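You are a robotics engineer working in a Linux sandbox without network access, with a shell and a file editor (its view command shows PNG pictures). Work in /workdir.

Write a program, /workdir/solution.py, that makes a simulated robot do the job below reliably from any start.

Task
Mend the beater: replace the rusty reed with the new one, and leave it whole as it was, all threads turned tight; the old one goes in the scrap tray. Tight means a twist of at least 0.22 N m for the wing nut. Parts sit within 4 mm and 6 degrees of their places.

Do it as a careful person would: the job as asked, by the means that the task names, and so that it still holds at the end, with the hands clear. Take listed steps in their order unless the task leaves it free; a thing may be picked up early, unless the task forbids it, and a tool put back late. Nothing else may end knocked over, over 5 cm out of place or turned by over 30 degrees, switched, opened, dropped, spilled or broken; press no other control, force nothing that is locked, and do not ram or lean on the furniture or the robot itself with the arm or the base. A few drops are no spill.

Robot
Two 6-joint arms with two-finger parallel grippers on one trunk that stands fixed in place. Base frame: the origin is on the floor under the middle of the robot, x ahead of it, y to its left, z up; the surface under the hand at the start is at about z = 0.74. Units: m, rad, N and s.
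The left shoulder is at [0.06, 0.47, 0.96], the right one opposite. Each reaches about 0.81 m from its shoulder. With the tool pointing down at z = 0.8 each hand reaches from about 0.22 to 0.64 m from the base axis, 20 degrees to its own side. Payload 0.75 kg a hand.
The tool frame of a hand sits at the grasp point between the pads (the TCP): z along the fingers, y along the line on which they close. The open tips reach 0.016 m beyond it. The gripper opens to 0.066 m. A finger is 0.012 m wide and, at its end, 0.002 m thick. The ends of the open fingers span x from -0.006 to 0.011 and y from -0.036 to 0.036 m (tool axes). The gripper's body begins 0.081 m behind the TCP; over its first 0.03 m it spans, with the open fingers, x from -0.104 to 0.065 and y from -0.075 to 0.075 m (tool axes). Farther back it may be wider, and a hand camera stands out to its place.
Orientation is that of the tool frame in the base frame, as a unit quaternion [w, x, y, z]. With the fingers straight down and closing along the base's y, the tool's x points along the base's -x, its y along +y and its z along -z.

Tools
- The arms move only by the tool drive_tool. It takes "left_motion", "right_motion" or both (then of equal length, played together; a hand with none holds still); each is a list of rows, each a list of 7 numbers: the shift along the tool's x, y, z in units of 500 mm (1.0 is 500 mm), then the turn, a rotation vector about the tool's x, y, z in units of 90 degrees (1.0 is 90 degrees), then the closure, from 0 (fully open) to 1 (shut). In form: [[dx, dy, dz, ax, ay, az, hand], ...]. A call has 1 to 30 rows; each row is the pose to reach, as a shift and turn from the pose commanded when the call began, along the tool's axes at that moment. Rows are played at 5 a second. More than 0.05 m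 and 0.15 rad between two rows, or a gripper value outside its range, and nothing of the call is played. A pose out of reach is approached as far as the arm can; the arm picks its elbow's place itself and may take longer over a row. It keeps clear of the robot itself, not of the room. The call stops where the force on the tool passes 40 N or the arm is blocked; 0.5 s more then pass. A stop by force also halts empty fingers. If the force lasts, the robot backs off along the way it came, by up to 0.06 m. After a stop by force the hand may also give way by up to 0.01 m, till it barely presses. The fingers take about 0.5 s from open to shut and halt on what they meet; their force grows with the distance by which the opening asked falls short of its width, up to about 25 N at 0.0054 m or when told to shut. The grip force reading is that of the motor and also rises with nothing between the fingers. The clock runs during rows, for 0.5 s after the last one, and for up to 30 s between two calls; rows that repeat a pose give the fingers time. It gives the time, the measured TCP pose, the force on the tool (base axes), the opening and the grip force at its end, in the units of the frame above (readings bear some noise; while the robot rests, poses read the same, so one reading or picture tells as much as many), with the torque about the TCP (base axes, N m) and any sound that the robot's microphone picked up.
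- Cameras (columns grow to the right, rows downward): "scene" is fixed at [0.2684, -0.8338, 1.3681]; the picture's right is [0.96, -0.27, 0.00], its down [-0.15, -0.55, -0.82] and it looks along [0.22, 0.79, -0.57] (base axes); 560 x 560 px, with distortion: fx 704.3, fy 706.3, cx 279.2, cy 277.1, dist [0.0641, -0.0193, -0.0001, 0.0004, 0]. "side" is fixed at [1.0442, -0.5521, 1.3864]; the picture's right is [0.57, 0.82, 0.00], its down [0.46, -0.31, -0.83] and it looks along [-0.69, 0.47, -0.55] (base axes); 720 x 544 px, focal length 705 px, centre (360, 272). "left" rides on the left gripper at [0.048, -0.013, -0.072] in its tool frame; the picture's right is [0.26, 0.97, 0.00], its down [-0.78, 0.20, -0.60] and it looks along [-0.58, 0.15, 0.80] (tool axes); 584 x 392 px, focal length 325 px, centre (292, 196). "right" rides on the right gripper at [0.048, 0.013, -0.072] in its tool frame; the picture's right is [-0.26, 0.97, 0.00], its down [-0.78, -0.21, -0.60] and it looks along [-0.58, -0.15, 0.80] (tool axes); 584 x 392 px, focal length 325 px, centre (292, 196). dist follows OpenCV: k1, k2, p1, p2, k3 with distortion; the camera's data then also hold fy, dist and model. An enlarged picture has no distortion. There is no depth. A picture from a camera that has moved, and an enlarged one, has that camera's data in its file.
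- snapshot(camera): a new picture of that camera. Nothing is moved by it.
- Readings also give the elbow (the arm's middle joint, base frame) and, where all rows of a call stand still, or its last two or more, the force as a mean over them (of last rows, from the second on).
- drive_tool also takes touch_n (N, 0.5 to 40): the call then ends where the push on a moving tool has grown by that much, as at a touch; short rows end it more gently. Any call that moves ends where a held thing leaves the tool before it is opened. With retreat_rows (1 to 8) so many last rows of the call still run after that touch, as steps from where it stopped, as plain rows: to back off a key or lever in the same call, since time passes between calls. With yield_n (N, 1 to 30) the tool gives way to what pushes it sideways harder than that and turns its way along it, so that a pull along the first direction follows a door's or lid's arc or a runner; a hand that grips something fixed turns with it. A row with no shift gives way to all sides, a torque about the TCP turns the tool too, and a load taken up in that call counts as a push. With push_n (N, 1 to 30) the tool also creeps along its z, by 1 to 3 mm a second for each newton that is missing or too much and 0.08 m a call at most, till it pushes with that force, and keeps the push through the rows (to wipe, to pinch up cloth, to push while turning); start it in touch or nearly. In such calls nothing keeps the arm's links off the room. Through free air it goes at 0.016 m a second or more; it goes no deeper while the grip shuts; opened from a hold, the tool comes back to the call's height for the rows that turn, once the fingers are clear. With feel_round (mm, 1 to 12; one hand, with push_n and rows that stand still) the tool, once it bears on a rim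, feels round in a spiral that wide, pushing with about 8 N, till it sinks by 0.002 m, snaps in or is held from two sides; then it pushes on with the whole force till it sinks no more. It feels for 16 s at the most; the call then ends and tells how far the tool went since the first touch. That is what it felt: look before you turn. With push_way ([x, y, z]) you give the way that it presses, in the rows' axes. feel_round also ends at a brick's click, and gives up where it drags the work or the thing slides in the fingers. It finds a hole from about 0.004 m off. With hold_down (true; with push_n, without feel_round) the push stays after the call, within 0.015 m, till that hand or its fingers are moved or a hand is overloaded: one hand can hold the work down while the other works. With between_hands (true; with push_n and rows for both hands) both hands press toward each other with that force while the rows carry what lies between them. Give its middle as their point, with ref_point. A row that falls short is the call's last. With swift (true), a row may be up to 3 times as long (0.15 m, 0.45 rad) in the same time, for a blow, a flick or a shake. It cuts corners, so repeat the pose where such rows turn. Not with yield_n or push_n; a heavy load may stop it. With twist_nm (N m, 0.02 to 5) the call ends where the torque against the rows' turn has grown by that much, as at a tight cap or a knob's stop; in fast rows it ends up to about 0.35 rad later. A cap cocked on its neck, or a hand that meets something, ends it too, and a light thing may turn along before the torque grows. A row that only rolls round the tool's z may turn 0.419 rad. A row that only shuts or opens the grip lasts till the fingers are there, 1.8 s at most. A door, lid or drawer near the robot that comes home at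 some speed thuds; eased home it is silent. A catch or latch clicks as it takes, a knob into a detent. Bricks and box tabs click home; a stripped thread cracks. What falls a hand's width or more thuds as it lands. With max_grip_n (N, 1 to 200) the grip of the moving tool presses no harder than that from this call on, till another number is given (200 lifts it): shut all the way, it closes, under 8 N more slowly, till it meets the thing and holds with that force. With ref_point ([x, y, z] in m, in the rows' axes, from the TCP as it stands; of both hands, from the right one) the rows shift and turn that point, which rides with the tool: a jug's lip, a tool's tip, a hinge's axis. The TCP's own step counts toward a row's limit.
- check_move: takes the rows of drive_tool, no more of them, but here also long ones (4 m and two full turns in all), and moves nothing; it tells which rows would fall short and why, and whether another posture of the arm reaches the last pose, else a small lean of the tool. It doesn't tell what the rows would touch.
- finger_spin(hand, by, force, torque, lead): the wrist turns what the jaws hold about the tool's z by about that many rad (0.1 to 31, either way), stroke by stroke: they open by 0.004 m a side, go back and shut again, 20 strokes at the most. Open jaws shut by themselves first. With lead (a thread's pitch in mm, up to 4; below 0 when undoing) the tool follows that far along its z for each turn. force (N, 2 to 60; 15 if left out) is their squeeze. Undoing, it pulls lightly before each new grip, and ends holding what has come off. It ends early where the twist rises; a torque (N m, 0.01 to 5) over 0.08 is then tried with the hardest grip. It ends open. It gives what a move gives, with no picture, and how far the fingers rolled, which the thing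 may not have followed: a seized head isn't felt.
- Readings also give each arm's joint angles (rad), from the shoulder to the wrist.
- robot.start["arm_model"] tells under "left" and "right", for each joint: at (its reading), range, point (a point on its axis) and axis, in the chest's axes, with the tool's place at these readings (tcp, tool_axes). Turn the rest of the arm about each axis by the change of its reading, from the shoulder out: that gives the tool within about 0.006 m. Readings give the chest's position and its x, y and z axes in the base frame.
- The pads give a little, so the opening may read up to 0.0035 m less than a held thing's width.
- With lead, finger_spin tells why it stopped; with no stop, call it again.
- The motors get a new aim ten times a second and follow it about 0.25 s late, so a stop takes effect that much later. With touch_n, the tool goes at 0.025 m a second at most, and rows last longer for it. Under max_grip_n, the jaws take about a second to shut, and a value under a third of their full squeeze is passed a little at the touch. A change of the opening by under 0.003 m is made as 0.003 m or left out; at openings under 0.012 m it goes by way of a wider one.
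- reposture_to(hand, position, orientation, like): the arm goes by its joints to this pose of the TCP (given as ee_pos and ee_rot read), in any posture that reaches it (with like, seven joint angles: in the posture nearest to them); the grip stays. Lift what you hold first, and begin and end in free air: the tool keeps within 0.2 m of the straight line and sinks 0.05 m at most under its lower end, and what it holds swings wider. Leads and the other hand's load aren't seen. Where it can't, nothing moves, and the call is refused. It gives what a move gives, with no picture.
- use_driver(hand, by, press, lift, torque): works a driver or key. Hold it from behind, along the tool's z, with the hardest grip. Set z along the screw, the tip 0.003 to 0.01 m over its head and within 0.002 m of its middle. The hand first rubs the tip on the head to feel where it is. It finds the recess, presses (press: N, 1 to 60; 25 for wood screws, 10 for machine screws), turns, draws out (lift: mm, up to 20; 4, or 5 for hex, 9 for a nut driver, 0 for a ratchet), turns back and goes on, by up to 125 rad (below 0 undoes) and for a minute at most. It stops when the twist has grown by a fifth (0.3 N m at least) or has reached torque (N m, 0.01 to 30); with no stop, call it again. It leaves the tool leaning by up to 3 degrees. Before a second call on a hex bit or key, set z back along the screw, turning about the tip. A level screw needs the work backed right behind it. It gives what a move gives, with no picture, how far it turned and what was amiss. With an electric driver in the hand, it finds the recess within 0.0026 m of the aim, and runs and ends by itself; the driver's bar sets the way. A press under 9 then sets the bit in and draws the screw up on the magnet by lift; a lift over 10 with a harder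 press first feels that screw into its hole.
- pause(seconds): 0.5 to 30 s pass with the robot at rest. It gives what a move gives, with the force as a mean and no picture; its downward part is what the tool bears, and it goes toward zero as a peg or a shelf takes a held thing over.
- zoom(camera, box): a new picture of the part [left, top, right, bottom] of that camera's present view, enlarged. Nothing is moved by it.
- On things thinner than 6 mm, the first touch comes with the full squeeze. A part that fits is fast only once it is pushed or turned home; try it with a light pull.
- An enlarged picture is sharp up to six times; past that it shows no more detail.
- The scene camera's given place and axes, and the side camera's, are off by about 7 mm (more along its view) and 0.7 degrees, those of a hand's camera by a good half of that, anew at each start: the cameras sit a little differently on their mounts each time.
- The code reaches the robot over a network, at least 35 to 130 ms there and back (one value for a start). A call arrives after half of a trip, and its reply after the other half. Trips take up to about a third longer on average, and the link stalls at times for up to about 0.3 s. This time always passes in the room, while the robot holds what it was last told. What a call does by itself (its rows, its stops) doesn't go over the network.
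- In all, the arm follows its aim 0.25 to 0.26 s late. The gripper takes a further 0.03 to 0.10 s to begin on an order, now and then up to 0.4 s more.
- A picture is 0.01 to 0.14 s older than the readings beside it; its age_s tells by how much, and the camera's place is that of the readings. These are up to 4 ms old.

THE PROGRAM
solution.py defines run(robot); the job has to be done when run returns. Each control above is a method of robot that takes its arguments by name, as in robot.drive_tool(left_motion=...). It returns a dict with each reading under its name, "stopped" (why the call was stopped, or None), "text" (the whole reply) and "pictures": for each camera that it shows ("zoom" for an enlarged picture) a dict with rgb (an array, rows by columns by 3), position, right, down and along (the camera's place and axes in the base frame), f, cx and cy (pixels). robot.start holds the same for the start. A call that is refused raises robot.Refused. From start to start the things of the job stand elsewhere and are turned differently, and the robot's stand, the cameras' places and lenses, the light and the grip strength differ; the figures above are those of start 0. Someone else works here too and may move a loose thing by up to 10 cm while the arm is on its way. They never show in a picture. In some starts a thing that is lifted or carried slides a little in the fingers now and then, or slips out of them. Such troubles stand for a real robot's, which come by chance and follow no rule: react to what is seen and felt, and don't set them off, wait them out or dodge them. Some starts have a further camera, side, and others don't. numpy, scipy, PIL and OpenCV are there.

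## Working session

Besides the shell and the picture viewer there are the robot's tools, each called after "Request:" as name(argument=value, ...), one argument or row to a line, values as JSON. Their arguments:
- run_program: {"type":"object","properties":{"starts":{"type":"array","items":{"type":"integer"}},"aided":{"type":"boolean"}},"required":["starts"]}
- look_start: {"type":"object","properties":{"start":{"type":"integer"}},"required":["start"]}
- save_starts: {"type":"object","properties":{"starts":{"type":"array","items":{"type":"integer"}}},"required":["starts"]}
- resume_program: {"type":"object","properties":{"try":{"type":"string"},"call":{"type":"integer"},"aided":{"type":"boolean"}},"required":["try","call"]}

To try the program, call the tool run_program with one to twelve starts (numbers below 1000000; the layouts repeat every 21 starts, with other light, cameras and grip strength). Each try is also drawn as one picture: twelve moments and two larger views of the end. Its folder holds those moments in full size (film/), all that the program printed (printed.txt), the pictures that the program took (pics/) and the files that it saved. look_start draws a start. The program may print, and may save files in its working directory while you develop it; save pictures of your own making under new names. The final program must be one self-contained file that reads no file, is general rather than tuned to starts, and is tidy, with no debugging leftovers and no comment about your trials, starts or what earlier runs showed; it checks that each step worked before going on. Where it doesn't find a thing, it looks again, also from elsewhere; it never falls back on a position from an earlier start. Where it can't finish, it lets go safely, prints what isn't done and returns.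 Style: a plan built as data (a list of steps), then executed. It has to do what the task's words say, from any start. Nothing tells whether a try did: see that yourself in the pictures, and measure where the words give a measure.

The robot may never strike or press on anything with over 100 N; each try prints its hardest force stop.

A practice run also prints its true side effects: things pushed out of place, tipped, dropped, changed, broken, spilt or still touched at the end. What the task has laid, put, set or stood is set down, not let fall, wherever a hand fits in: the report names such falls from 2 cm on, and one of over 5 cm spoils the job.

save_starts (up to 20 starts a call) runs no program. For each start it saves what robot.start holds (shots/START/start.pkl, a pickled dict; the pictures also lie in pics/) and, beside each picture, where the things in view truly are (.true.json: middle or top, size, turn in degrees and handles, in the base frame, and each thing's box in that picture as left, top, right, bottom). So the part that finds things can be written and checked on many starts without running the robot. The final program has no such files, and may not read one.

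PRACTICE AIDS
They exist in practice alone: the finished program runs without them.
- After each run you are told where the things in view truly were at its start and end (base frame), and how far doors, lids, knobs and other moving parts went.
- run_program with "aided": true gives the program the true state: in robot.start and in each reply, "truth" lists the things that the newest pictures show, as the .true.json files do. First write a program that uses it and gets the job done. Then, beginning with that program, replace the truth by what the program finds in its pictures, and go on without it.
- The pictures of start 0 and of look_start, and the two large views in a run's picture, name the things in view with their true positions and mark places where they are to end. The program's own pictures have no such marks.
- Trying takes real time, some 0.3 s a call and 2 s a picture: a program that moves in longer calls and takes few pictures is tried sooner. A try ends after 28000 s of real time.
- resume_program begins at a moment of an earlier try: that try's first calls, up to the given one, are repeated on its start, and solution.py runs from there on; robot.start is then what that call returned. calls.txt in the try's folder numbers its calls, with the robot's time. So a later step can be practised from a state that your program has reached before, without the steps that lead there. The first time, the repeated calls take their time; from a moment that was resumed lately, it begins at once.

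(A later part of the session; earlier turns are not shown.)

```bash
cd /workdir; cat src/d_vision.py
```

```text
# ---------------------------------------------------------------- seeing

def likeness(colour, rgb):
    """From 0 to 1: how well pixel values go with a colour's name."""
    r, g, b = np.moveaxis(np.log(np.asarray(rgb, np.float32) + 6), -1, 0)
    green = np.minimum(g - r, g - b + 0.04)
    measure = {"wood": lambda: np.minimum((r - g) / 0.12, (r - 3.6) / 0.3),
               "blue": lambda: (b - r - 0.2) / 0.3,
               "mat": lambda: green / 0.1,
               "metal": lambda: 1.3 - green / 0.1,
               "grey": lambda: np.minimum(1.3 - green / 0.1, 2 - np.abs(r - b) / 0.2),
               "dark": lambda: (4.5 - np.maximum(np.maximum(r, g), b)) / 0.3}[colour]()
    return np.clip(measure, 0, 1)


def blocked(eye, points, solids, swell=0.0):
    """Which of the sight lines from the eye to the points pass through one of the solids."""
    hit = np.zeros(len(points), bool)
    for shape, where in solids:
        own_eye, ways = (eye - where[:3, 3]) @ where[:3, :3], (points - eye) @ where[:3, :3]
        for part in shape:
            start = part.planes[:, :3] @ own_eye + part.planes[:, 3] - swell
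            rate = ways @ part.planes[:, :3].T
            rate[np.abs(rate) < 1e-9] = 1e-9
            share = -start / rate
            enter = np.where(rate < 0, share, 0).max(axis=1).clip(0)
            leave = np.where(rate > 0, share, 1).min(axis=1).clip(None, 1)
            hit |= enter < leave
    return hit


class View:
    """A picture, free of distortion, and the camera that took it."""

    def __init__(self, picture, camera):
        self.camera = camera
        self.focal = np.array([picture["f"], picture.get("fy", picture["f"])], float)
        self.centre = np.array([picture["cx"], picture["cy"]], float)
        rgb = np.ascontiguousarray(picture["rgb"])
        if np.any(picture.get("dist", 0)):
            lens = np.array([[self.focal[0], 0, self.centre[0]], [0, self.focal[1], self.centre[1]], [0, 0, 1]])
            rgb = cv2.undistort(rgb, lens, np.asarray(picture["dist"], float))
        self.centre -= 0.5
        self.rgb = rgb.astype(np.float32)
        self.size = np.array(rgb.shape[1::-1])
        self.blurred = {}

    def pixels(self, points, eye=None):
        local = at(inv(self.camera.pose if eye is None else eye), points)
        return local[..., :2] / np.maximum(local[..., 2:], 1e-3) * self.focal + self.centre

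    def inside(self, pixels, margin=3):
        return np.all((pixels > margin) & (pixels < self.size - 1 - margin), axis=-1)

    def read(self, pixels, image=None):
        grid = pixels.reshape(len(pixels), -1, 2).astype(np.float32)
        image = self.rgb if image is None else image
        values = cv2.remap(image, grid, None, cv2.INTER_LINEAR, borderMode=cv2.BORDER_CONSTANT)
        return values.reshape(pixels.shape[:-1] + image.shape[2:])

    def tint(self, colour, blur):
        """The blurred likeness of the picture to a colour and to the mat."""
        if (colour, blur) not in self.blurred:
            both = np.dstack([likeness(colour, self.rgb), likeness("mat", self.rgb)])
            self.blurred[colour, blur] = cv2.GaussianBlur(both, (0, 0), blur * 0.6)
        return self.blurred[colour, blur]

    def hidden(self, points, margin=0.0):
        """Which of the points the robot or a thing hides from the camera."""
        eye = self.camera.pose[:3, 3]
        things = [thing for thing in self.camera.belief.things if thing is not self.camera.parent]
        rough = [solid for thing in things if thing.name in ROBOT_PARTS for solid in thing.solids()]
        fine = [solid for thing in things if thing.name not in ROBOT_PARTS for solid in thing.solids()]
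        return blocked(eye, points, rough, margin) | blocked(eye, points, fine, -0.1 * MM)


ROBOT_PARTS, FEWEST_MARKS = ("left", "right", "finger"), 15


class Marks:
    """Points on those edges of a thing that a view should show."""

    def __init__(self, view, thing, spacing=5, anywhere=False):
        self.view, self.thing = view, thing
        where = thing.pose
        eye = at(inv(where), view.camera.pose[:3, 3])
        a, b, n1, n2 = np.moveaxis(np.concatenate([part.edges for part in thing.shape]), 1, 0)
        part = np.concatenate([[i] * len(p.edges) for i, p in enumerate(thing.shape)]).astype(int)
        front1, front2 = (np.sum(unit(eye - a) * n, axis=1) for n in (n1, n2))
        outline = (front1 > 0) != (front2 > 0)
        crease = (np.minimum(front1, front2) > 0.12) & (np.sum(n1 * n2, axis=1) < 0.5)
        along, out = unit(b - a), unit(n1 + n2)
        side = unit(np.cross(along, eye - a))
        side *= np.sign(np.sum(side * out, axis=1))[:, None]
        inset = np.array([p.rounding for p in thing.shape])[part, None] * (
            np.where(outline[:, None], side, out) - n1 - n2)
        length = np.linalg.norm(unit(a - eye) - unit(b - eye), axis=1) * view.focal[0] * (outline | crease)
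        counts = np.diff(np.cumsum(np.minimum(length / spacing, 100)).astype(int), prepend=0)
        edge = np.repeat(np.arange(len(a)), counts)
        share = (np.arange(len(edge)) - (np.cumsum(counts) - counts)[edge] + 0.5) / counts[edge]
        points = (a + inset)[edge] + (b - a)[edge] * share[:, None]
        probes = at(where, points + out[edge] * MM)
        if anywhere:
            keep = ~blocked(view.camera.pose[:3, 3], probes, [(thing.shape, where)], -0.1 * MM)
        else:
            keep = view.inside(view.pixels(probes), 5)
            keep[keep] = ~view.hidden(probes[keep], 0 if thing.name == "finger" else 0.7 * MM)
            if thing.shape is TRAY:                   # what is close to the lens has an outline much like the tray's
                close = [other for other in thing.belief.things if other.parent is view.camera.parent]
                keep &= ~blocked(view.camera.pose[:3, 3], probes, sum((other.solids() for other in close), []), 3 * MM)
        self.edge, self.points, self.count = edge[keep], points[keep], int(keep.sum())
        self.along, self.side, self.outline = along[self.edge], side[self.edge], outline[self.edge]
        self.colours = np.array([p.colour for p in thing.shape])[part[self.edge]]
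        self.lengthwise = np.abs(self.along[:, 1]) > 0.9
        eye, beside = view.camera.pose[:3, 3], at(where, self.points + 2.5 * MM * self.side)
        behind = [solid for other in view.camera.belief.things for solid in other.solids()
                  if other.shape[0].colour == thing.shape[0].colour]
        self.stark = self.outline & ~blocked(eye, eye + 3 * (beside - eye), behind)

    def lay(self):
        """Their pixels, with unit steps along the edge and outward across it."""
        steps = np.stack([0 * self.along, self.along, self.side]) * 1e-4
        here, ahead, out = self.view.pixels(at(self.thing.pose, self.points + steps))
        tangent = unit(ahead - here)
        normal = tangent[:, ::-1] * (1, -1)
        return here, tangent, normal * np.sign(np.sum(normal * (out - here), axis=1))[:, None]

    def match(self, reach):
        """Look for each point's edge in the picture, up to so many pixels across it."""
        here, tangent, self.normal = self.lay()
        steps = np.arange(-reach - 4, reach + 4.1, 0.5)
        grid = (here[:, None, None] + self.normal[:, None, None] * steps[:, None, None]
                + tangent[:, None, None] * np.array([-2, -0.7, 0.7, 2])[:, None])
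        profile = self.view.read(np.clip(grid, 0, self.view.size - 1)).mean(axis=2)
        smooth = cv2.GaussianBlur(profile, (5, 1), 1.0)
        slope = np.linalg.norm(smooth[:, 9:-7] - smooth[:, 7:-9], axis=2)
        inner, outer = profile[:, 3:-13], profile[:, 13:-3]
        strength = np.linalg.norm(np.log(inner + 12) - np.log(outer + 12), axis=2)
        worth = np.minimum(slope / 8, 1) * (0.3 + np.tanh(strength / 0.4)) * (1 + slope / 200)
        for colour in set(self.colours):
            mine = self.colours == colour
            anyway = 0.7 if colour == "metal" else 0.05       # metal mirrors what is round it
            worth[mine] *= anyway + (1 - anyway) * likeness(colour, inner[mine])
            rim = mine & self.outline
            if colour in ("wood", "blue"):
                worth[rim] *= 1 - 0.5 * likeness(colour, outer[rim])
            if colour == "grey":
                worth[rim] *= 0.15 + 0.85 * likeness("mat", outer[rim])
        peak = (slope[:, 1:-1] >= slope[:, :-2]) & (slope[:, 1:-1] > slope[:, 2:])
        worth = worth[:, 1:-1] * peak
        best = np.argmax(worth * np.exp(-0.5 * (steps[9:-9] / (0.8 * reach)) ** 2), axis=1)
        row = np.arange(self.count)
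        low, top, high = (slope[row, best + k] for k in range(3))
        offset = steps[9:-9][best] + 0.25 * np.clip((low - high) / np.minimum(low - 2 * top + high, -1e-6), -1, 1)
        self.target = here + self.normal * offset[:, None]
        self.worth = np.clip(worth[row, best] - 0.1, 0, 1)
        self.bare = likeness("mat", profile[:, len(steps) // 2 - 7]) * (self.colours != "metal")

    def misfit(self):
        """Pixels by which the points miss their edges, how that changes with the thing's pose, and their weights."""
        camera, where = self.view.camera.pose, self.thing.pose
        points = at(where, self.points)
        local = at(inv(camera), points)
        miss = np.sum((self.view.pixels(points) - self.target) * self.normal, axis=1)
        across = self.normal * self.view.focal / local[:, 2:]
        rate = np.c_[across, -np.sum(across * local[:, :2], axis=1) / local[:, 2]] @ camera[:3, :3].T
        self.per_mm = self.view.focal[0] / local[:, 2] * MM
        shared = np.bincount(self.edge)[self.edge] * (0.2 ** 2 + (0.15 * self.per_mm) ** 2) / 2
        weight = self.worth * np.where(self.outline, 1, 0.5) / (0.5 ** 2 + shared)
        return miss, np.c_[rate, np.cross(points - where[:3, 3], rate)], weight

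    def votes(self):
        """For each point of the outline, how it speaks for the fit or against it: most where the mat shows instead."""
        miss = self.misfit()[0]
        hit = (np.abs(miss) < np.maximum(1.2, 0.5 * self.per_mm)) & (self.worth > 0.15)
        doubtful = np.where(self.colours == "metal", 0.8, 0.55)
        in_shade = (self.colours == "grey") & (self.points[:, 2] < 0.003)
        against = (doubtful + self.bare) * np.where(in_shade, 0.25, 1)
        return (np.where(hit, 1, -against) * np.where(self.stark, 1, 0.5))[self.outline]


def say_of(marks):
    """Weights for the points of outlines: the few on a long thing's ends count for more than those on its sides."""
    lengthwise = np.concatenate([m.lengthwise[m.outline] for m in marks] + [[]]) > 0
    say = np.where(lengthwise, 1, np.clip(0.7 * lengthwise.sum() / max((~lengthwise).sum(), 1), 1, 4))
    return say * len(say) / max(say.sum(), 1)


class Sighting:
    """The belief as it would be if these things show in the view near where a step of the errors takes them."""

    def __init__(self, view, things, step, reach):
        belief = view.camera.belief
        before = belief.state()
        self.marks, self.surprise, cov = [], 0.0, before[1]
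        for reach in [r for r in (12, 8, 5) if r < reach + 2] + [4, 3, 2.5]:
            belief.restore(before, step)
            self.marks = [marks for marks in (Marks(view, thing) for thing in things) if marks.count]
            for marks in self.marks:
                marks.match(reach)
            for _ in range(3 if self.marks else 0):
                info, pull = np.zeros_like(cov), np.zeros(len(cov))
                for marks in self.marks:
                    miss, rate, weight = marks.misfit()
                    weight *= np.where(marks.stark | (reach < 5), 1, 0.05) / (1 + (miss / (0.3 * reach)) ** 2) ** 2
                    rates = marks.thing.rates_from(view.camera)
                    info += rates.T @ (rate.T * weight @ rate) @ rates
                    pull -= rates.T @ (rate.T @ (miss * weight))
                keep = np.linalg.inv(np.eye(len(cov)) + info @ before[1])
                force = keep @ (info @ step + pull)
                step, cov = before[1] @ force, before[1] @ keep
                self.surprise = float(step @ force)
                belief.restore(before, step)
        votes = np.concatenate([marks.votes() for marks in self.marks] + [[]]) * say_of(self.marks)
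        self.count, self.share = len(votes), votes.clip(0).sum() / max(np.abs(votes).sum(), 1)
        self.score = votes.sum() - 0.5 * self.surprise
        self.step, self.state = step, (belief.state()[0], (cov + cov.T) / 2)
        belief.restore(before)

    def is_good(self, need):
        return self.count >= FEWEST_MARKS and self.share >= need and self.surprise < 45


def in_view(view, things):
    """Whether enough of these things should show in the view."""
    return sum(Marks(view, thing).outline.sum() for thing in things) >= FEWEST_MARKS


def guesses(view, things, keep=6):
    """Steps of the errors to begin a fit from: none, and where that is too unsure, the best by the colours."""
    cov, pivot = view.camera.belief.cov, things[0].pose[:3, 3]
    found = [(np.zeros(len(cov)), 3.0)]
    marks = [m for m in (Marks(view, thing, 4, anywhere=True) for thing in things) if m.outline.any()]
    if not marks:
        return found
    rates = things[0].rates_from(view.camera)
    spread = rates @ cov @ rates.T + 1e-12 * np.eye(6)
    root, chance = np.linalg.cholesky(spread), np.random.default_rng(0)
    slide = unit(np.linalg.solve(root, np.r_[things[0].pose[:3, 1], 0, 0, 0]))
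    points = np.concatenate([at(m.thing.pose, m.points[m.outline]) for m in marks])
    normals = np.concatenate([m.lay()[2][m.outline] for m in marks])
    colours = np.concatenate([m.colours[m.outline] for m in marks])
    odds = say_of(marks) * (0.15 + view.inside(view.pixels(points), -20))
    some = chance.choice(len(points), 100, p=odds / odds.sum())
    points, normals, colours = points[some], normals[some], colours[some]

    def pixels(draws):
        steps = draws @ root.T
        axes = Rotation.from_rotvec(steps[:, 3:]).as_matrix()
        return view.pixels((points - pivot) @ axes.transpose(0, 2, 1) + pivot + steps[:, None, :3])

    def rated(draws, blur):
        here, score = pixels(draws), -0.15 * np.sum(draws ** 2, axis=1)
        for colour in set(colours):
            mine, image = colours == colour, view.tint(colour, blur)
            inner, outer = (view.read(here[:, mine] + s * blur * normals[mine], image) for s in (-1, 1))
            score += np.sum(inner[..., 0] * (1.05 - outer[..., 0] + 0.6 * outer[..., 1]) - 0.5 * inner[..., 1], axis=1)
        return here, score

    draws = chance.normal(size=(40, 6))
    unsure = np.median(np.linalg.norm(pixels(draws) - pixels(0 * draws[:1]), axis=2))
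    found = [(np.zeros(len(cov)), float(np.clip(2.5 * unsure, 3, 8)))]
    if unsure < 2.5:
        return found
    size = np.ptp(view.pixels(points), axis=0).max()
    blur = int(np.clip(min(unsure / 3, size / 6), 2, 12))
    draws = 1.25 * chance.normal(size=(int(np.clip(150 * (unsure / blur) ** 2, 600, 6000)), 6))
    here, score = rated(draws, blur)
    for _ in range(keep):
        best = np.argmax(score)
        score[np.abs(here - here[best]).mean(axis=(1, 2)) < 1.5 * blur] = -np.inf
        draw = draws[best]
        for fine in np.maximum(blur // np.array([1, 1, 2, 2, 3, 12]), 2):
            scatter = chance.normal(size=(200, 6)) * min(1.2 * fine / unsure, 0.6)
            for near in (scatter, np.outer(np.linspace(-4, 4, 81), slide)):
                near = draw + np.r_[near, np.zeros((1, 6))]
                draw = near[np.argmax(rated(near, fine)[1])]
        found.append((cov @ rates.T @ np.linalg.solve(spread, root @ draw), 12))
    return found


def sight(view, things):
    """The best sighting of things that belong together; a poor one is tried again, shifted along their length."""
    best = max((Sighting(view, things, step, reach) for step, reach in guesses(view, things)), key=lambda s: s.score)
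    cov, rates = view.camera.belief.cov, things[0].pose[:3, 1] @ things[0].rates_from(view.camera)[:3]
    spread = np.sqrt(rates @ cov @ rates)
    if 0.5 < best.share < 0.9 and spread > 0.8 * MM:
        shifts = np.array([-3, -2, -1, 1, 2, 3]) * min(spread, 2.5 * MM)
        others = [Sighting(view, things, best.step + cov @ rates * shift / spread ** 2, 4) for shift in shifts]
        best = max([best] + others, key=lambda s: s.score)
    return best
```

```bash
cd /workdir; cat src/e_arm.py
```

```text
# ---------------------------------------------------------------- the arms

UPPER_ARM, FOREARM, HAND_LENGTH = np.array([0.0595, 0, 0.3]), 0.3, 0.2
JOINT_AXES = np.array([Z, Y, Y, Z, Y, Z])
JOINT_RANGE = np.array([(-1.7, 1.7), (-1.2, 1.17), (0.55, 2.7), (-1.9, 1.9), (0.3, 2.12), (-2.92, 2.92)])
WEIGHTS = {1: ((0.02, 0, 0.2), 8.0), 2: ((0, 0, 0.15), 7.0), 5: ((0.01, 0, 0.09), 6.0)}    # link: where, N
DROOP = np.array([0, 20, 9, 0, 0, 0]) * 1e-3            # rad by which the joints rest beyond their aim,
DRAG = np.array([1.6, 13, 6, 2.8, 2.5, 4]) * 1e-3       # by which they trail it,
JERK = np.array([1.2, 3, 3.5, 2, 2.5, 2.5]) * 1e-3      # and by which a small step of theirs comes out amiss
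RUN_UP = np.array([7, 10, 12, 10, 10, 10]) * 1e-3       # rad that they must move to come to rest alike each time
SLACK = np.array([0.8, 1, 1.2, 2.5, 2, 1.5]) * 1e-3     # rad of the readings' error that change with posture
ROLL = np.eye(6)[5]
WRIST_REACH, FULL_OPENING = 0.59, 0.066
FINGER_TIP = np.array([3.6, 0, 15.4]) * MM
DOWN = turned(Y * np.pi)


def links(q):
    """The frames after each of the six joints, and the tool's, from the shoulder."""
    frames, here = [], np.eye(4)
    for angle, axis, reach in zip(q, JOINT_AXES, (0 * Z, 0 * Z, UPPER_ARM, FOREARM * Z, 0 * Z, 0 * Z)):
        here = here @ pose(reach, turn(axis * angle))
        frames.append(here)
    return np.array(frames + [here @ pose(HAND_LENGTH * Z)])


def joint_rates(frames, point):
    """How a point of the tool shifts, and the tool turns, with each joint."""
    axes = np.einsum("jab,jb->ja", frames[:6, :3, :3], JOINT_AXES)
    return np.r_[np.cross(axes, point - frames[:6, :3, 3]).T, axes.T]


def joints_for(tool):
    """Joint angles for a tool pose seen from the shoulder, elbow up; the arm is straight where it is too far."""
    wrist = tool[:3, 3] - HAND_LENGTH * tool[:3, 2]
    out, upper = np.hypot(*wrist[:2]), norm(UPPER_ARM)
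    bend = np.arccos(np.clip((wrist @ wrist - upper ** 2 - FOREARM ** 2) / (2 * upper * FOREARM), -1, 1))
    kink = np.arctan2(UPPER_ARM[0], UPPER_ARM[2])
    lean = np.arctan2(out, wrist[2]) - np.arctan2(FOREARM * np.sin(bend), upper + FOREARM * np.cos(bend))
    q = [np.arctan2(wrist[1], wrist[0]), lean - kink, bend + kink]
    rest = (turn(Z * q[0]) @ turn(Y * (q[1] + q[2]))).T @ tool[:3, :3]
    return np.r_[q, np.arctan2(rest[1, 2], rest[0, 2]), np.arccos(np.clip(rest[2, 2], -1, 1)),
                 np.arctan2(rest[2, 1], -rest[2, 0])]


def ease_of(q):
    """How far (rad) the joints stay from their limits; below zero they are beyond them."""
    return min((q - JOINT_RANGE[:, 0]).min(), (JOINT_RANGE[:, 1] - q).min())


class Arm(Thing):
    """An arm, as the tool's true pose. Its value: the joint readings' offsets, their slack, and their sag by load."""

    def __init__(self, belief, side, link):
        self.link, self.sign = link, 1 if side == "left" else -1
        self.shoulder = np.array([0.06, 0.47 * self.sign, 0.96])
        foot = Thing(belief, "shoulder", value=pose(self.shoulder), doubt=doubts(1.2, 1.2, 0.15))
        doubt = np.r_[0.024, 0.02, 0.02, 0.06, 0.045, 0.055, SLACK, 0, 0.0012, 0.003, 0.008, 0.008, 0]
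        super().__init__(belief, side, PALM, foot, np.zeros(18), doubt)
        usual, rates = links((0.8 * -self.sign, 0.45, 1.2, 0, 1.45, 0)), np.zeros((3, len(belief.cov)))
        rates[:, self.slot][:, :6] = joint_rates(usual, usual[-1, :3, 3])[:3]
        belief.measure(rates, np.zeros(3), np.full(3, 10 * MM))      # the offsets turn the tool more than they shift it
        self.fingers = [Thing(belief, "finger", finger(s), self) for s in (-1, 1)]
        s = -self.sign
        mount = np.c_[(-0.256 * s, 0.9667, 0), (-0.7757, -0.2054 * s, -0.5967), (-0.5768, -0.1527 * s, 0.8025)]
        mount = pose((0.048, 0.0129 * s, -0.0723), Rotation.from_matrix(mount).as_matrix())
        self.camera = Thing(belief, side + " camera", (), self, mount, doubts(2.4, 2.4, 0.3, 0.3))
        self.camera.loosen(doubts(up=4.5), own_axes=True)
        self.joints = self.aim = self.cached = self.load = self.grasp = self.held_width = None
        self.offset, self.way, self.opening = DROOP.copy(), np.zeros(6), FULL_OPENING

    stepped = staticmethod(np.add)

    def read(self, reply):
        """Take in the readings."""
        q = np.array(reply[self.name + "_joint angles"])[[0, 1, 3, 4, 5, 6]]
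        q *= (-1, 1, 1, -1, 1, -1) if self.name == "left" else 1
        frames = links(q)
        rates = joint_rates(frames, frames[-1, :3, 3])[:3]
        miss = reply[self.name + "_ee_pos"] - self.shoulder - frames[-1, :3, 3]
        q += rates.T @ np.linalg.solve(rates @ rates.T + 0.02 * np.eye(3), miss)
        if self.joints is not None:
            kept = np.exp(-norm((q - self.joints) * (1, 1, 1, 1, 1, 0.1)) / 0.4 - 0.01)
            scale = np.ones(len(self.belief.cov))
            scale[self.slot][6:12] = kept
            self.belief.cov *= np.outer(scale, scale)
            self.value = self.value * scale[self.slot]
            self.loosen(np.r_[np.zeros(6), SLACK * np.sqrt(1 - kept ** 2), np.zeros(6)])
        self.joints, self.cached = q, None
        self.torques = sum(joint_rates(frames, at(frames[i], where))[2] * -weight * (np.arange(6) <= i)
                           for i, (where, weight) in WEIGHTS.items()) - (0, 6, 2.7, 0, 0, 0)
        self.width, self.twist = reply[self.name + "_width"], -frames[-1, :3, 2] @ reply[self.name + "_torque"]
        self.pull = -reply[self.name + "_force"][2]
        for s, thing in zip((-1, 1), self.fingers):
            thing.value = pose(Y * s * self.width / 2)

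    @property
    def errors(self):
        return self.value[:6] + self.value[6:12] + self.value[12:] * self.torques

    @property
    def frames(self):
        if self.cached is None or self.cached[0] is not self.value:
            self.cached = self.value, links(self.joints + self.errors)
        return self.parent.pose @ self.cached[1]

    @property
    def pose(self):
        return self.frames[-1]

    def own_rates(self):
        rates = joint_rates(self.frames, np.zeros(3))
        return np.c_[rates, rates, rates * self.torques]

    def solids(self, q=None):
        frames = self.frames if q is None else self.parent.pose @ links(q + self.errors)
        return [(PALM, frames[-1])] + [(shape, frames[i]) for i, shape in LINKS.items()]

    def finger_solids(self, tool, opening):
        return [(thing.shape, tool @ pose(Y * s * opening / 2)) for s, thing in zip((-1, 1), self.fingers)]

    def body(self, q):
        """The arm with its fingers and its load, as they would be at these readings."""
        solids = self.solids(q)
        move = solids[0][1] @ inv(self.pose)
        riders = [thing for thing in self.belief.things if thing is not self and thing.rides_on(self)]
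        return solids + [(shape, move @ where) for thing in riders for shape, where in thing.solids()]

    def solve(self, target):
        """The joint readings at which the tool would truly be at this pose."""
        return joints_for(inv(self.parent.pose) @ target) - self.errors

    def ease(self, target):
        return ease_of(self.solve(target))

    def hoisted(self, target, height):
        """The pose so far above another, drawn in where the arm is too short."""
        target = raised(target, height)
        wrist = at(target, -HAND_LENGTH * Z) - self.shoulder
        excess = max(np.hypot(*wrist[:2]) - np.sqrt(max(WRIST_REACH ** 2 - wrist[2] ** 2, 0.04)), 0)
        return pose(-excess * unit(wrist * (1, 1, 0))) @ target

    def backed(self, tool, distance):
        """A tool pose drawn back from what the fingers are round: up, unless the hand lies over."""
        upright = abs(tool[2, 1]) < np.sin(12 * DEG) and tilt_of(tool) > 138 * DEG
        back = raised(tool, distance) if upright else tool @ pose(-Z * distance)
        return self.hoisted(back, 0) if distance > 0.03 else back

    def commanded(self, aim=None):
        return pose(self.shoulder) @ links(self.aim if aim is None else aim)[-1]

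    def synchronise(self):
        """Make the commanded pose a known one."""
        self.aim, self.offset = self.joints - DROOP, DROOP.copy()
        x, y, z, w = Rotation.from_matrix(self.commanded()[:3, :3]).as_quat()
        self.link.call("reposture_to", hand=self.name, position=self.commanded()[:3, 3].tolist(),
                       orientation=[float(v) for v in (w, x, y, z)])

    def drive(self, aims, openings=None, **options):
        """Play joint aims, a row each; gives why the robot stopped, if it did."""
        openings = np.broadcast_to(self.opening if openings is None else openings, len(aims))
        for first in range(0, len(aims), 30):
            start, rows, spin = inv(self.commanded()), [], np.zeros(3)
            for aim, opening in zip(aims[first:first + 30], openings[first:]):
                step = start @ self.commanded(aim)
                short = turn_of(step)
                spin = min(short, short - 2 * np.pi * unit(short), key=lambda v: norm(v - spin))
                rows.append(np.r_[step[:3, 3] / 0.5, spin / (np.pi / 2), 1 - opening / FULL_OPENING].tolist())
                last, self.opening = aim, float(opening)
            stopped = self.link.call("drive_tool", **{self.name + "_motion": rows}, **options)["stopped"]
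            self.aim = self.joints - self.offset if stopped else last
            if stopped:
                return stopped
        return None

    def follow(self, path, holds=1, free=True, **options):
        """Lead the joints through readings, aiming past each by what its friction keeps back."""
        aims, here, before = [], self.joints, self.aim
        for q in path:
            moves = np.abs(q - here) > 0.0012
            self.way, here = np.where(moves, np.sign(q - here), self.way), np.where(moves, q, here)
            aim = here - self.offset + DRAG * self.way
            step = gap(self.commanded(before), self.commanded(aim))
            count = int(max(norm(step[:3]) / 0.047, norm(step[3:]) / 0.14)) + 1
            aims += [before + (aim - before) * (i + 1) / count for i in range(count)]
            before = aim
        stopped = self.drive(aims + [before] * holds, **options)
        if free and not stopped:
            self.offset = self.joints - self.aim + DRAG * self.way
        return stopped

    def line(self, *targets, speed=0.1, **options):
        """Take the tool straight through poses (m/s)."""
        path = []
        for start, target in zip((self.pose,) + targets, targets):
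            step = gap(start, target)
            count = int(max(norm(step[:3]) / speed, norm(step[3:]) / min(6 * speed, 0.55)) * 5) + 1
            path += [self.solve(nudged(start, step * (i + 1) / count)) for i in range(count)]
        if any(np.abs(b - a).max() > 0.6 or ease_of(b) < -0.15 for a, b in zip([self.joints] + path, path)):
            raise Trouble(f"the {self.name} arm cannot go straight there")
        return self.follow(path, **options)

    def swing(self, route, speed=0.2):
        """Take the joints straight through these readings."""
        path = []
        for start, end in zip([self.joints] + route, route):
            distance = norm(links(end)[-1, :3, 3] - links(start)[-1, :3, 3])
            count = int(max(distance / speed, np.abs(end - start).max() / 0.6) * 5) + 1
            path += list(np.linspace(start, end, count + 1)[1:])
        self.offset = (self.offset + DROOP) / 2
        return self.follow(path)

    def rolled(self, angle, pace=0.4):
        """Aims that turn the tool about its own axis, by so many rad a row at most."""
        return list(np.linspace(self.aim, self.aim + ROLL * angle, int(abs(angle) / pace) + 2)[1:])

    def grip(self, opening, rows=1, **options):
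        return self.drive([self.aim] * rows, opening, **options)

    def misses(self, target, points):
        """By how much points of the tool and its turn miss a pose, and how that changes with each joint."""
        frames = self.frames
        now = at(frames[-1], points)
        rates = [joint_rates(frames, point) for point in now]
        return (np.r_[(at(target, points) - now).ravel(), gap(frames[-1], target)[3:]],
                np.concatenate([r[:3] for r in rates] + [rates[0][3:]]))

    def settle(self, target, points, across, up, lean, tries):
        """Work the tool's points to within so many mm of their places, by as few joints as will do."""
        allowed = np.r_[np.tile((across, across, up), len(points)) * MM, [lean * DEG] * 3]
        for _ in range(tries):
            miss, rates = self.misses(target, points)
            miss, rates = miss / allowed, rates / allowed[:, None]
            if np.linalg.norm(miss.reshape(-1, 3), axis=1).max() < 1:
                break
            choices = []
            for used in itertools.product((0, 1), repeat=6):
                part = rates * used
                step = np.linalg.solve(part.T @ part + 100 * np.eye(6), part.T @ miss)
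                jerk = JERK * np.where(np.sign(step) == self.way, 1, 1.6)
                if any(used) and np.all(np.abs(step[np.flatnonzero(used)]) > 0.0012):
                    choices.append((norm(part @ step - miss) ** 2 + 0.5 * np.sum((part * jerk) ** 2), step))
            stopped = choices and self.follow([self.joints + min(choices, key=lambda c: c[0])[1]])
            if stopped:
                return stopped
        return None

    def approach(self, target, points, across, up, tries=5):
        """Come down to a pose, the same way again and again, until the tool's points land within so many mm."""
        q = self.solve(target)
        back = self.solve(raised(target, 0.009)) - q
        way = np.where(back > 0, -1, 1)
        back = -way * np.maximum(np.abs(back), RUN_UP)
        aim = q - self.offset + DRAG * way
        for attempt in range(tries):
            ramp = [aim + back * share for share in (0.8, 0.6, 0.45, 0.3, 0.15, 0, 0)]
            stopped = self.drive([aim + back - 2 * DRAG * way] * 2 + ramp)
            if stopped:
                return stopped
            self.way, self.offset = way, self.joints - aim + DRAG * way
            miss = (at(target, points) - at(self.pose, points)) / MM
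            if np.hypot(*miss.T[:2]).max() < across * (1 + 0.1 * attempt) and np.abs(miss[:, 2]).max() < up:
                break
            aim = aim + (q - self.joints) * (0.7 if attempt else 1)
        return None


class Link:
    """The robot, with both arms kept up to date from each of its replies."""

    def __init__(self, robot, belief):
        self.robot, self.reply = robot, robot.start
        self.arms = [Arm(belief, side, self) for side in ("left", "right")]
        for arm in self.arms:
            arm.read(robot.start)

    def call(self, tool, **arguments):
        reply = getattr(self.robot, tool)(**arguments)
        if "left_ee_pos" in reply:
            self.reply = reply
            for arm in self.arms:
                arm.read(reply)
        return reply
```

```bash
cd /workdir; cat src/f_bench.py src/g_moves.py
```

```text
# ---------------------------------------------------------------- the bench and how it is watched

TABLE_HEIGHT = 0.74
CAP_SEAT, REED_SEAT, BLOCK_SEAT = pose(Z * 0.111), pose(Z * 0.030), pose(Z * 0.010)
STUD_SPAN, STUD_TOP, THREAD_TOP, NUT_SEAT, FOOT_TOP = 0.129, 0.147, 0.141, 0.135, 0.0163
MOVED, NUDGED = doubts(22, yaw=7), doubts(5, yaw=2)
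CELL, MAP_CORNER, MAP_SIZE = 0.005, np.array([0.1, -0.6]), (140, 240)


def corners(things):
    return np.concatenate([at(thing.pose, part.corners) for thing in things for part in thing.shape])


class Mat:
    """A map of where the bare mat has been seen."""

    cells = np.dstack([np.moveaxis(np.indices(MAP_SIZE), 0, 2) * CELL + MAP_CORNER, np.full(MAP_SIZE, TABLE_HEIGHT)])

    def __init__(self):
        self.bare = np.zeros(MAP_SIZE, np.uint8)

    def add(self, view):
        colours = view.read(view.pixels(self.cells), cv2.GaussianBlur(view.rgb, (0, 0), 1.2))
        green = (likeness("mat", colours) > 0.7) & (colours[..., 1] > 35)
        self.bare |= cv2.morphologyEx(green.astype(np.uint8), cv2.MORPH_OPEN, np.ones((3, 3)))

    def add_under(self, thing):
        own = at(inv(thing.pose), self.cells)[..., :2]
        self.bare |= np.all(np.abs(own) < thing.shape[0].corners[:, :2].max(axis=0) + 0.012, axis=2)

    def margins(self, shape, places):
        """How far inside the mat a shape stays at each of these poses."""
        bare = cv2.morphologyEx(self.bare, cv2.MORPH_CLOSE, np.ones((3, 3)))
        depth = cv2.distanceTransform(np.pad(bare, 1), cv2.DIST_L2, 5)[1:-1, 1:-1] * CELL
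        dots, places = np.concatenate([part.dots for part in shape]), np.array(places)
        points = dots @ places[:, :2, :3].transpose(0, 2, 1) + places[:, None, :2, 3]
        cells = np.clip(((points - MAP_CORNER) / CELL).round().astype(int), 0, np.array(MAP_SIZE) - 1)
        return depth[cells[..., 0], cells[..., 1]].min(axis=1)


class Bench:
    """The arms, the cameras and the things of the job."""

    def __init__(self, robot):
        self.belief = belief = Belief()
        self.link, self.mat = Link(robot, belief), Mat()
        self.arms = self.left, self.right = self.link.arms
        picture = robot.start["pictures"]["scene"]
        axes = Rotation.from_matrix(np.c_[picture["right"], picture["down"], picture["along"]]).as_matrix()
        self.scene = Thing(belief, "scene camera", value=pose(picture["position"], axes), doubt=doubts(5, 5, 0.5, 0.5))
        self.scene.loosen(doubts(up=9), own_axes=True)
        self.lenses = {camera: View(robot.start["pictures"][camera.name.split()[0]], camera)
                       for camera in (self.scene, self.left.camera, self.right.camera)}
        self.table = Thing(belief, "table", value=pose(Z * TABLE_HEIGHT), doubt=doubts(up=1.5))
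        self.frame = Thing(belief, "beater", FRAME, self.table)
        self.cap = Thing(belief, "cap", CAP, self.frame, CAP_SEAT, doubts(0.1))
        self.nuts = {name: Thing(belief, name + " nut", NUT, self.frame, pose((0, y, NUT_SEAT)), doubts(yaw=3))
                     for name, y in (("left", STUD_SPAN), ("right", -STUD_SPAN))}
        self.old_reed = Thing(belief, "rusty reed", reed_shape("dark"), self.frame, REED_SEAT, doubts(0.3))
        self.block = Thing(belief, "reed block", BLOCK, self.table)
        self.new_reed = Thing(belief, "new reed", reed_shape("blue"), self.block, BLOCK_SEAT,
                              doubts(0.7, 0.3, 0.3, 0.3))
        self.tray = Thing(belief, "scrap tray", TRAY, self.table)
        for thing in (self.frame, self.block, self.tray):
            self.mark_found(thing, False)

    def mark_found(self, thing, found):
        for other in self.belief.things:
            if other.rides_on(thing):
                other.found = bool(found)

    def base_of(self, thing):
        """What stands on the table, or is held, and bears a thing."""
        return thing if thing.parent is self.table or thing.parent in self.arms else self.base_of(thing.parent)

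    def group(self, thing):
        """What is looked for to tell where a thing is."""
        if thing is self.frame:
            return [thing] + [self.cap] * (self.cap.parent is thing and self.cap.found)
        if thing is self.block:
            return [self.new_reed] * (self.new_reed.parent is thing) + [thing]
        return [thing]

    def view(self, camera, points=None):
        """A new picture; with points, enlarged round them as far as that shows more."""
        name, lens = camera.name.split()[0], self.lenses[camera]
        if points is not None:
            pixels = np.clip(lens.pixels(points), 0, lens.size)
            scale = lens.focal[0] / np.linalg.norm(points - camera.pose[:3, 3], axis=1).mean()
            times = min((lens.size / (np.ptp(pixels, axis=0) + 0.03 * scale)).min(), 3000 / scale, 6)
            if times > 1.25:
                half = lens.size / times / 2
                middle = np.clip((pixels.min(axis=0) + pixels.max(axis=0)) / 2, half, lens.size - half)
                window = [int(v) for v in np.r_[middle - half, middle + half].round()]
                return View(self.link.call("zoom", camera=name, box=window)["pictures"]["zoom"], camera)
        return View(self.link.call("snapshot", camera=name)["pictures"][name], camera)

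    def see(self, view, things, need=0.72):
        """Take in what the view tells of things that belong together; gives whether they showed."""
        sighting = in_view(view, things) and sight(view, things)
        good = bool(sighting) and sighting.is_good(need)
        if good:
            self.belief.restore(sighting.state)
        return good

    def see_again(self, view, thing, doubt, pivot=None, need=0.72):
        """The same for a thing that may have been moved by about so much; it takes clear signs to believe that."""
        before, things, fits = self.belief.state(), self.group(thing), []
        if not in_view(view, things):
            return False
        for share in (0, 0.2, 1, 0.25):
            self.belief.restore(before)
            if share == 0.25:                         # once more, from where the widest fit took it
                thing.value = fits[-1][0].state[0][self.belief.things.index(thing)]
            thing.loosen(share * doubt, pivot)
            fits.append((sight(view, things), self.belief.state(), need if share <= 0.2 else max(need, 0.8)))
            if fits[0][0].share > 0.96 and fits[0][0].surprise < 8:
                break
        fits = [(fit, state) for fit, state, least in fits if fit.is_good(least)]
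        best = max((fit.score for fit, _ in fits if fit.share > fits[0][0].share - 0.03), default=0)
        self.belief.restore(next((state for fit, state in fits if fit.score + 0.1 * fit.count + 3 > best), before))
        return bool(fits) and self.see(view, things, need)

    def lies(self, part, parent, value):
        """The ways in which a part may have come to lie about a pose on its parent, each with its doubt."""
        if part.shape is NUT:
            return [(value @ turned(Z * yaw * DEG), doubts(1.5, 2, 2, 20)) for yaw in (0, 60, 120)]
        if part is not self.cap:
            return [(value, doubts(2, 2, 2, 2))]
        if parent is self.frame:                      # home, or caught on the studs
            return [(CAP_SEAT, doubts(1, 1, 0.5, 0.5))] + [
                (raised(CAP_SEAT, 0.022) @ turned(X * tilt * DEG), doubts(3, 10, 4, 2)) for tilt in (-6, 0, 6)]
        place = flat(*at(value, 0.012 * Z)[:2], 0, yaw_of(value))
        return [(place @ tumbled(roll), doubts(8, 0.5, 0.3, 3)) for roll in (0, 90)] + [
            (raised(place, 0.006) @ tumbled(roll), doubts(8, 7, 6, 3)) for roll in range(0, 180, 30)]

    def tell_faces(self, view):
        """Tell the cap's grooved underside from its plain top; gives whether the view shows either well enough."""
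        cap = self.cap
        facing = unit(at(inv(cap.pose), view.camera.pose[:3, 3]) - 0.012 * Z)[2]
        along, across = np.mgrid[-100:101:5, -14:15] * MM
        points = at(cap.pose, np.dstack([across, along, np.full(along.shape, 0.012 + 0.0125 * np.sign(facing))]))
        shown = view.inside(view.pixels(points)) & ~view.hidden(points.reshape(-1, 3), 0.002).reshape(along.shape)
        rows = points[shown.all(axis=1)]
        if abs(facing) < 0.4 or len(rows) < 12:
            return False
        shade = np.median(np.log(view.read(view.pixels(rows)).sum(axis=2) + 10), axis=0)
        grooved = min(shade[:4].max(), shade[-4:].max()) - shade[7:-7].min() > 0.15
        if grooved == (facing > 0):
            cap.value = cap.value @ tumbled(180)
        return True

    def share_in_tray(self, view, colour):
        """How much of what a view shows within the tray's rim has a colour."""
        points = at(self.tray.pose, np.mgrid[-48:49:4, -120:121:4, 26:27].reshape(3, -1).T * MM)
        pixels = view.pixels(points)
        shown = view.inside(pixels) & ~view.hidden(points, 0.004)
        colours = view.read(pixels[None], cv2.GaussianBlur(view.rgb, (0, 0), 1.2))[0]
        return np.sum((likeness(colour, colours) > 0.85) & shown) / max(shown.sum(), 100)

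    def hubs(self, view, near, reach):
        """Poses where a view shows something like a nut's top, a ring round a dark hole; the likeliest first."""
        offsets = np.moveaxis(np.mgrid[-reach:reach:MM, -reach:reach:MM], 0, 2)
        points = np.dstack([offsets + near[:2, 3], np.full(offsets.shape[:2], self.table.pose[2, 3] + 0.011)])
        picture = np.log(view.read(view.pixels(points))[..., ::2].sum(axis=2) + 30)
        radius = np.hypot(*np.mgrid[-10:11, -10:11])
        hole, ring, round_it = (cv2.filter2D(picture, -1, zone / zone.sum())
                                for zone in (radius < 2.3, (radius > 4) & (radius < 6.5), (radius > 8) & (radius < 10)))
        score, found = np.minimum(ring - hole, 2 * (ring - round_it) + 0.3), []
        for nut in self.nuts.values():
            score[np.linalg.norm(points - nut.pose[:3, 3], axis=2) < 0.02 * nut.found] = 0
        while len(found) < 5 and score.max() > 0.1:
            found.append(points.reshape(-1, 3)[np.argmax(score)])
            score[np.linalg.norm(points - found[-1], axis=2) < 0.01] = 0
        return [flat(*point, yaw * DEG) for point in found for yaw in range(0, 180, 30)]

    def search(self, view, thing, near, reach):
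        """Look for a thing that stands on the table, outward from a pose."""
        before, small = self.belief.state(), thing.shape is NUT
        if small:
            places, doubt = self.hubs(view, near, reach), doubts(1.5, yaw=12)
        else:
            shifts, yaws = np.arange(-4, 5) * 0.12, np.array([0, 40, -40, 90]) * DEG
            steps = [step for step in itertools.product(shifts, shifts, yaws) if np.hypot(*step[:2]) <= reach]
            steps.sort(key=lambda step: np.hypot(*step[:2]) + 0.12 * abs(step[2]))
            places, doubt = [pose((x, y, 0)) @ near @ turned(Z * yaw) for x, y, yaw in steps], doubts(44, yaw=14)
        self.mark_found(thing, True)

        def tried(value, spread):
            self.belief.restore(before)
            thing.place(value, spread, self.table)
            if not view.inside(view.pixels(thing.pose[:3, 3]), -40):
                return None
            sighting = sight(view, self.group(thing))
            self.belief.restore(sighting.state)
            sighting.value = thing.value
            outline = sum(Marks(view, part, anywhere=True).outline.sum() for part in self.group(thing))
            whole = sighting.count > 0.4 * outline and thing.pose[0, 3] > 0.19
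            return sighting if whole and sighting.count > (20 if small else 40) and sighting.share > 0.45 else None

        best = None
        for place in places:
            if 0.19 < place[0, 3] < 0.7 and (small or not (best and best.share > 0.87)):
                first = tried(flat(*place[:2, 3], 0, yaw_of(place)), doubt)
                if first:
                    lies = [(first.value, 0.3 * doubt)]
                    if thing is self.cap:
                        lies = self.lies(thing, self.table, first.value)
                    best = max(filter(None, [best, first] + [tried(*lie) for lie in lies]), key=lambda s: s.score)
        found = best is not None and best.share > 0.72
        self.belief.restore(best.state if found else before)
        self.mark_found(thing, found)
        return found


# ---------------------------------------------------------------- getting about

HOIST, HOISTS = 0.035, list(itertools.product(range(8), repeat=2))


def hand(place=(0, 0, 0), heading=0.0, lean=0.0):
    """A tool pose with the fingers down, then swung toward where the camera looks."""
    return flat(*place, heading) @ turned(-Y * lean) @ DOWN


class Mover(Bench):
    """Takes the arms about without touching anything, and finds places to look from."""

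    def __init__(self, robot):
        super().__init__(robot)
        self.keep_out = []

    def other(self, arm):
        return self.right if arm is self.left else self.left

    def surroundings(self, *skipped):
        """All solids but those of these things and of what rides on them."""
        things = [thing for thing in self.belief.things if not any(thing.rides_on(skip) for skip in skipped)]
        return [solid for thing in things for solid in thing.solids()] + [(FURNITURE, self.table.pose)] + self.keep_out

    def route(self, arm, target, margin=0.028):
        """Joint readings that lead to a pose with so much room to spare, the lowest such way; or None."""
        bases = [thing for thing in self.belief.things if thing.parent is self.table and thing.found]
        obstacles = [[solid for thing in self.belief.things if thing.rides_on(base) for solid in thing.solids()]
                     for base in bases + [self.other(arm)]]
        obstacles += [[solid] for solid in [(FURNITURE, self.table.pose)] + self.keep_out]
        obstacles, end = [Solids(solids) for solids in obstacles], arm.solve(target)

        def rooms(q):
            body = Solids(arm.body(q))
            return np.array([body.room(obstacle) for obstacle in obstacles])

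        ends = [(links(q)[-1, :2, 3], rooms(q)) for q in (arm.joints, end)]
        if ends[1][1].min() < -0.002 or ease_of(end) < -0.05:
            return None

        @functools.cache
        def clear(a, b):
            distance = norm(links(a)[-1, :3, 3] - links(b)[-1, :3, 3])
            count = int(max(distance / 0.02, np.abs(np.subtract(b, a)).max() / 0.12))
            for q in np.linspace(a, b, count + 2)[1:]:
                need = np.minimum(*(room + 0.2 * norm(links(q)[-1, :2, 3] - place) for place, room in ends))
                if np.any(rooms(q) < np.minimum(need, margin) - 0.003):
                    return False
            return True

        ups, downs = ([np.clip(arm.solve(arm.hoisted(place, HOIST * i)), *JOINT_RANGE.T) for i in range(1, 8)]
                      for place in (arm.pose, target))
        lows, aside = np.array([arm.pose[2, 3], target[2, 3]]), arm.solve(self.rest_pose(arm))
        head_on = np.clip(arm.solve(arm.hoisted(target @ pose(-0.1 * Z), 0)), *JOINT_RANGE.T)
        for detour in ([], [aside], [head_on], [np.r_[aside[:3], q[3:]] for q in (arm.joints, end)]):
            for up, down in sorted(HOISTS, key=lambda both: max(lows + HOIST * np.array(both)) + 0.001 * sum(both)):
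                route = ups[:up] + detour + downs[:down][::-1] + [end]
                if all(clear(tuple(a), tuple(b)) for a, b in zip([arm.joints] + route, route)):
                    return route
        return None

    def travel(self, arm, target):
        route = self.route(arm, target)
        if route is None and self.rest(self.other(arm)):
            route = self.route(arm, target)
        route = route or self.route(arm, target, 0.012)
        if route is None:
            raise Trouble(f"the {arm.name} arm finds no free way")
        self.check(arm, arm.swing(route, 0.12 if arm.load else 0.22))

    def check(self, arm, stopped):
        if stopped:
            raise Trouble(f"the {arm.name} arm was stopped: {stopped}")

    @staticmethod
    def rest_pose(arm):
        return hand((0.3, 0.38 * arm.sign, 1.1), -50 * DEG * arm.sign, 8 * DEG)

    def rest(self, arm):
        """Take an empty hand out of the way; gives whether it moved."""
        away = norm(gap(arm.pose, self.rest_pose(arm))[:3]) > 0.05 and not arm.load
        route = away and self.route(arm, self.rest_pose(arm))
        if route:
            self.check(arm, arm.swing(route, 0.25))
        return bool(route)

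    def clear_hands(self):
        for arm in sorted(self.arms, key=lambda arm: -abs(arm.pose[1, 3])):
            self.rest(arm)

    def vantages(self, arm, points, heading, slope, distance, leeway):
        """Tool poses from which the arm's camera sees the points, the best first.

        It looks, as nearly as may be, along that heading, by that slope off the vertical and from that far;
        the heading may be missed by so many degrees."""
        lens, mount, found = self.lenses[arm.camera], arm.camera.value, []
        screens, middle = self.other(arm).solids(), (points.min(axis=0) + points.max(axis=0)) / 2
        swerves = [s for s in (0, 15, -15, 30, -30, 50, -50, 75, -75, 110, -110, 180) if abs(s) <= leeway]
        changes = itertools.product(swerves, (0, -12, 12, -25, 25), (1, 1.2, 0.85, 1.45, 1.8), (0.4, 0.2, 0))
        for swerve, tip, scale, above in changes:
            way = mount[:3, :3] @ unit(Z - above * Y)
            axes = hand((0, 0, 0), heading + swerve * DEG, slope + tip * DEG - np.arccos(way[2]))[:3, :3]
            eye = middle - axes @ way * distance * scale
            tool = pose(eye - axes @ mount[:3, 3], axes)
            if arm.ease(tool) > 0.03:
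                shown = lens.inside(lens.pixels(points, tool @ mount), 15)
                shown &= ~blocked(eye, points, screens + arm.finger_solids(tool, arm.width), 0.002)
                found.append((abs(swerve) / 60 + abs(tip) / 25 + 2.5 * abs(np.log(scale)) - 4 * shown.mean(), tool))
        return [tool for _, tool in sorted(found, key=lambda option: option[0])]

    def go_to_look(self, arm, points, heading, slope, distance, reserved=(), leeway=180):
        """Take a free arm's camera to the best such place that it can get to; gives whether there was one."""
        around, barred = Solids(self.surroundings(arm) + list(reserved)), []
        for tool in [] if arm.load else self.vantages(arm, points, heading, slope, distance, leeway):
            fresh = all(norm(tool[:3, 3] - place) > 0.04 for place in barred)
            if fresh and len(barred) < 10 and Solids(arm.body(arm.solve(tool))).room(around) > 0.025:
                route = self.route(arm, tool)
                if route:
                    self.check(arm, arm.swing(route))
                    return True
                barred.append(tool[:3, 3])
        return False

    def nearest_arm(self, thing):
        return min(self.arms, key=lambda arm: norm(arm.shoulder - thing.pose[:3, 3]) + bool(arm.load))

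    def verify(self, thing):
        """Have a hand's camera look at a thing from two sides; gives whether it showed, or None without a look."""
        arm = self.nearest_arm(thing)
        points, small, shown = corners(self.group(thing)), thing.shape is NUT, []
        for heading in (-90 * arm.sign, 0):
            if self.go_to_look(arm, points, heading * DEG, 30 * DEG, 0.2 if small else 0.32):
                view = self.view(arm.camera, points if small else None)
                shown.append(self.see_again(view, thing, MOVED))
                self.mat.add(view)
        self.rest(arm)
        return any(shown) if shown else None

    def examine(self, part):
        """Look at a part that may have fallen from side after side; gives whether one view bore out another."""
        arm, parent, points, blanks = self.nearest_arm(part), part.parent, corners([part]), 0
        self.rest(self.other(arm))
        self.mark_found(part, False)
        for heading in np.array([-25, -85, 25, -130, -55, 0]) * DEG * arm.sign:
            if blanks < 2 and self.go_to_look(arm, points, heading, 42 * DEG, 0.3, leeway=30):
                view, value = self.view(arm.camera, points if part.shape is NUT else None), part.value
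                self.see_again(view, self.frame if parent is self.table else parent, NUDGED)
                if part.found and self.see(view, [part], need=0.82):
                    if part is not self.cap or self.tell_faces(view):
                        return True
                    continue
                before, fits = self.belief.state(), []
                self.mark_found(part, True)
                for lie in self.lies(part, parent, value):
                    part.place(*lie)
                    fits.append(sight(view, [part]))
                    self.belief.restore(before)
                best = max(fits, key=lambda fit: fit.score)
                self.belief.restore(best.state if best.is_good(0.72) else before)
                self.mark_found(part, best.is_good(0.72))
                blanks = 0 if part.found else blanks + 1
        self.mark_found(part, False)
        return False

    def views_round(self, place, reach, distance):
        """Views of the table round a place: the scene camera's, then each hand's from several sides."""
        region = place + min(0.7 * reach, 0.15) * np.array([X, -X, Y, -Y])
        window = np.r_[region, region + Z * 0.03] if reach < 0.2 else None
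        self.clear_hands()
        yield self.view(self.scene, window)
        for side, arm in itertools.product((0, -70, 70), sorted(self.arms, key=lambda arm: norm(arm.shoulder - place))):
            self.rest(self.other(arm))
            if self.go_to_look(arm, region, (side - 30 * arm.sign) * DEG, 30 * DEG, distance):
                yield self.view(arm.camera, window)

    def find(self, thing, near, reach=0.15, verify=None):
        """Search for a thing round a pose, view by view, till what is found stands up to a closer look."""
        self.mark_found(thing, False)
        for view in self.views_round(near[:3, 3], reach, 0.3 if thing.shape is NUT else 0.36):
            before = self.belief.state()
            if self.search(view, thing, near, reach):
                if (verify or self.verify)(thing) is not False:
                    return
                self.belief.restore(before)
                self.mark_found(thing, False)
        raise Trouble(f"the {thing.name} is not to be found")
```

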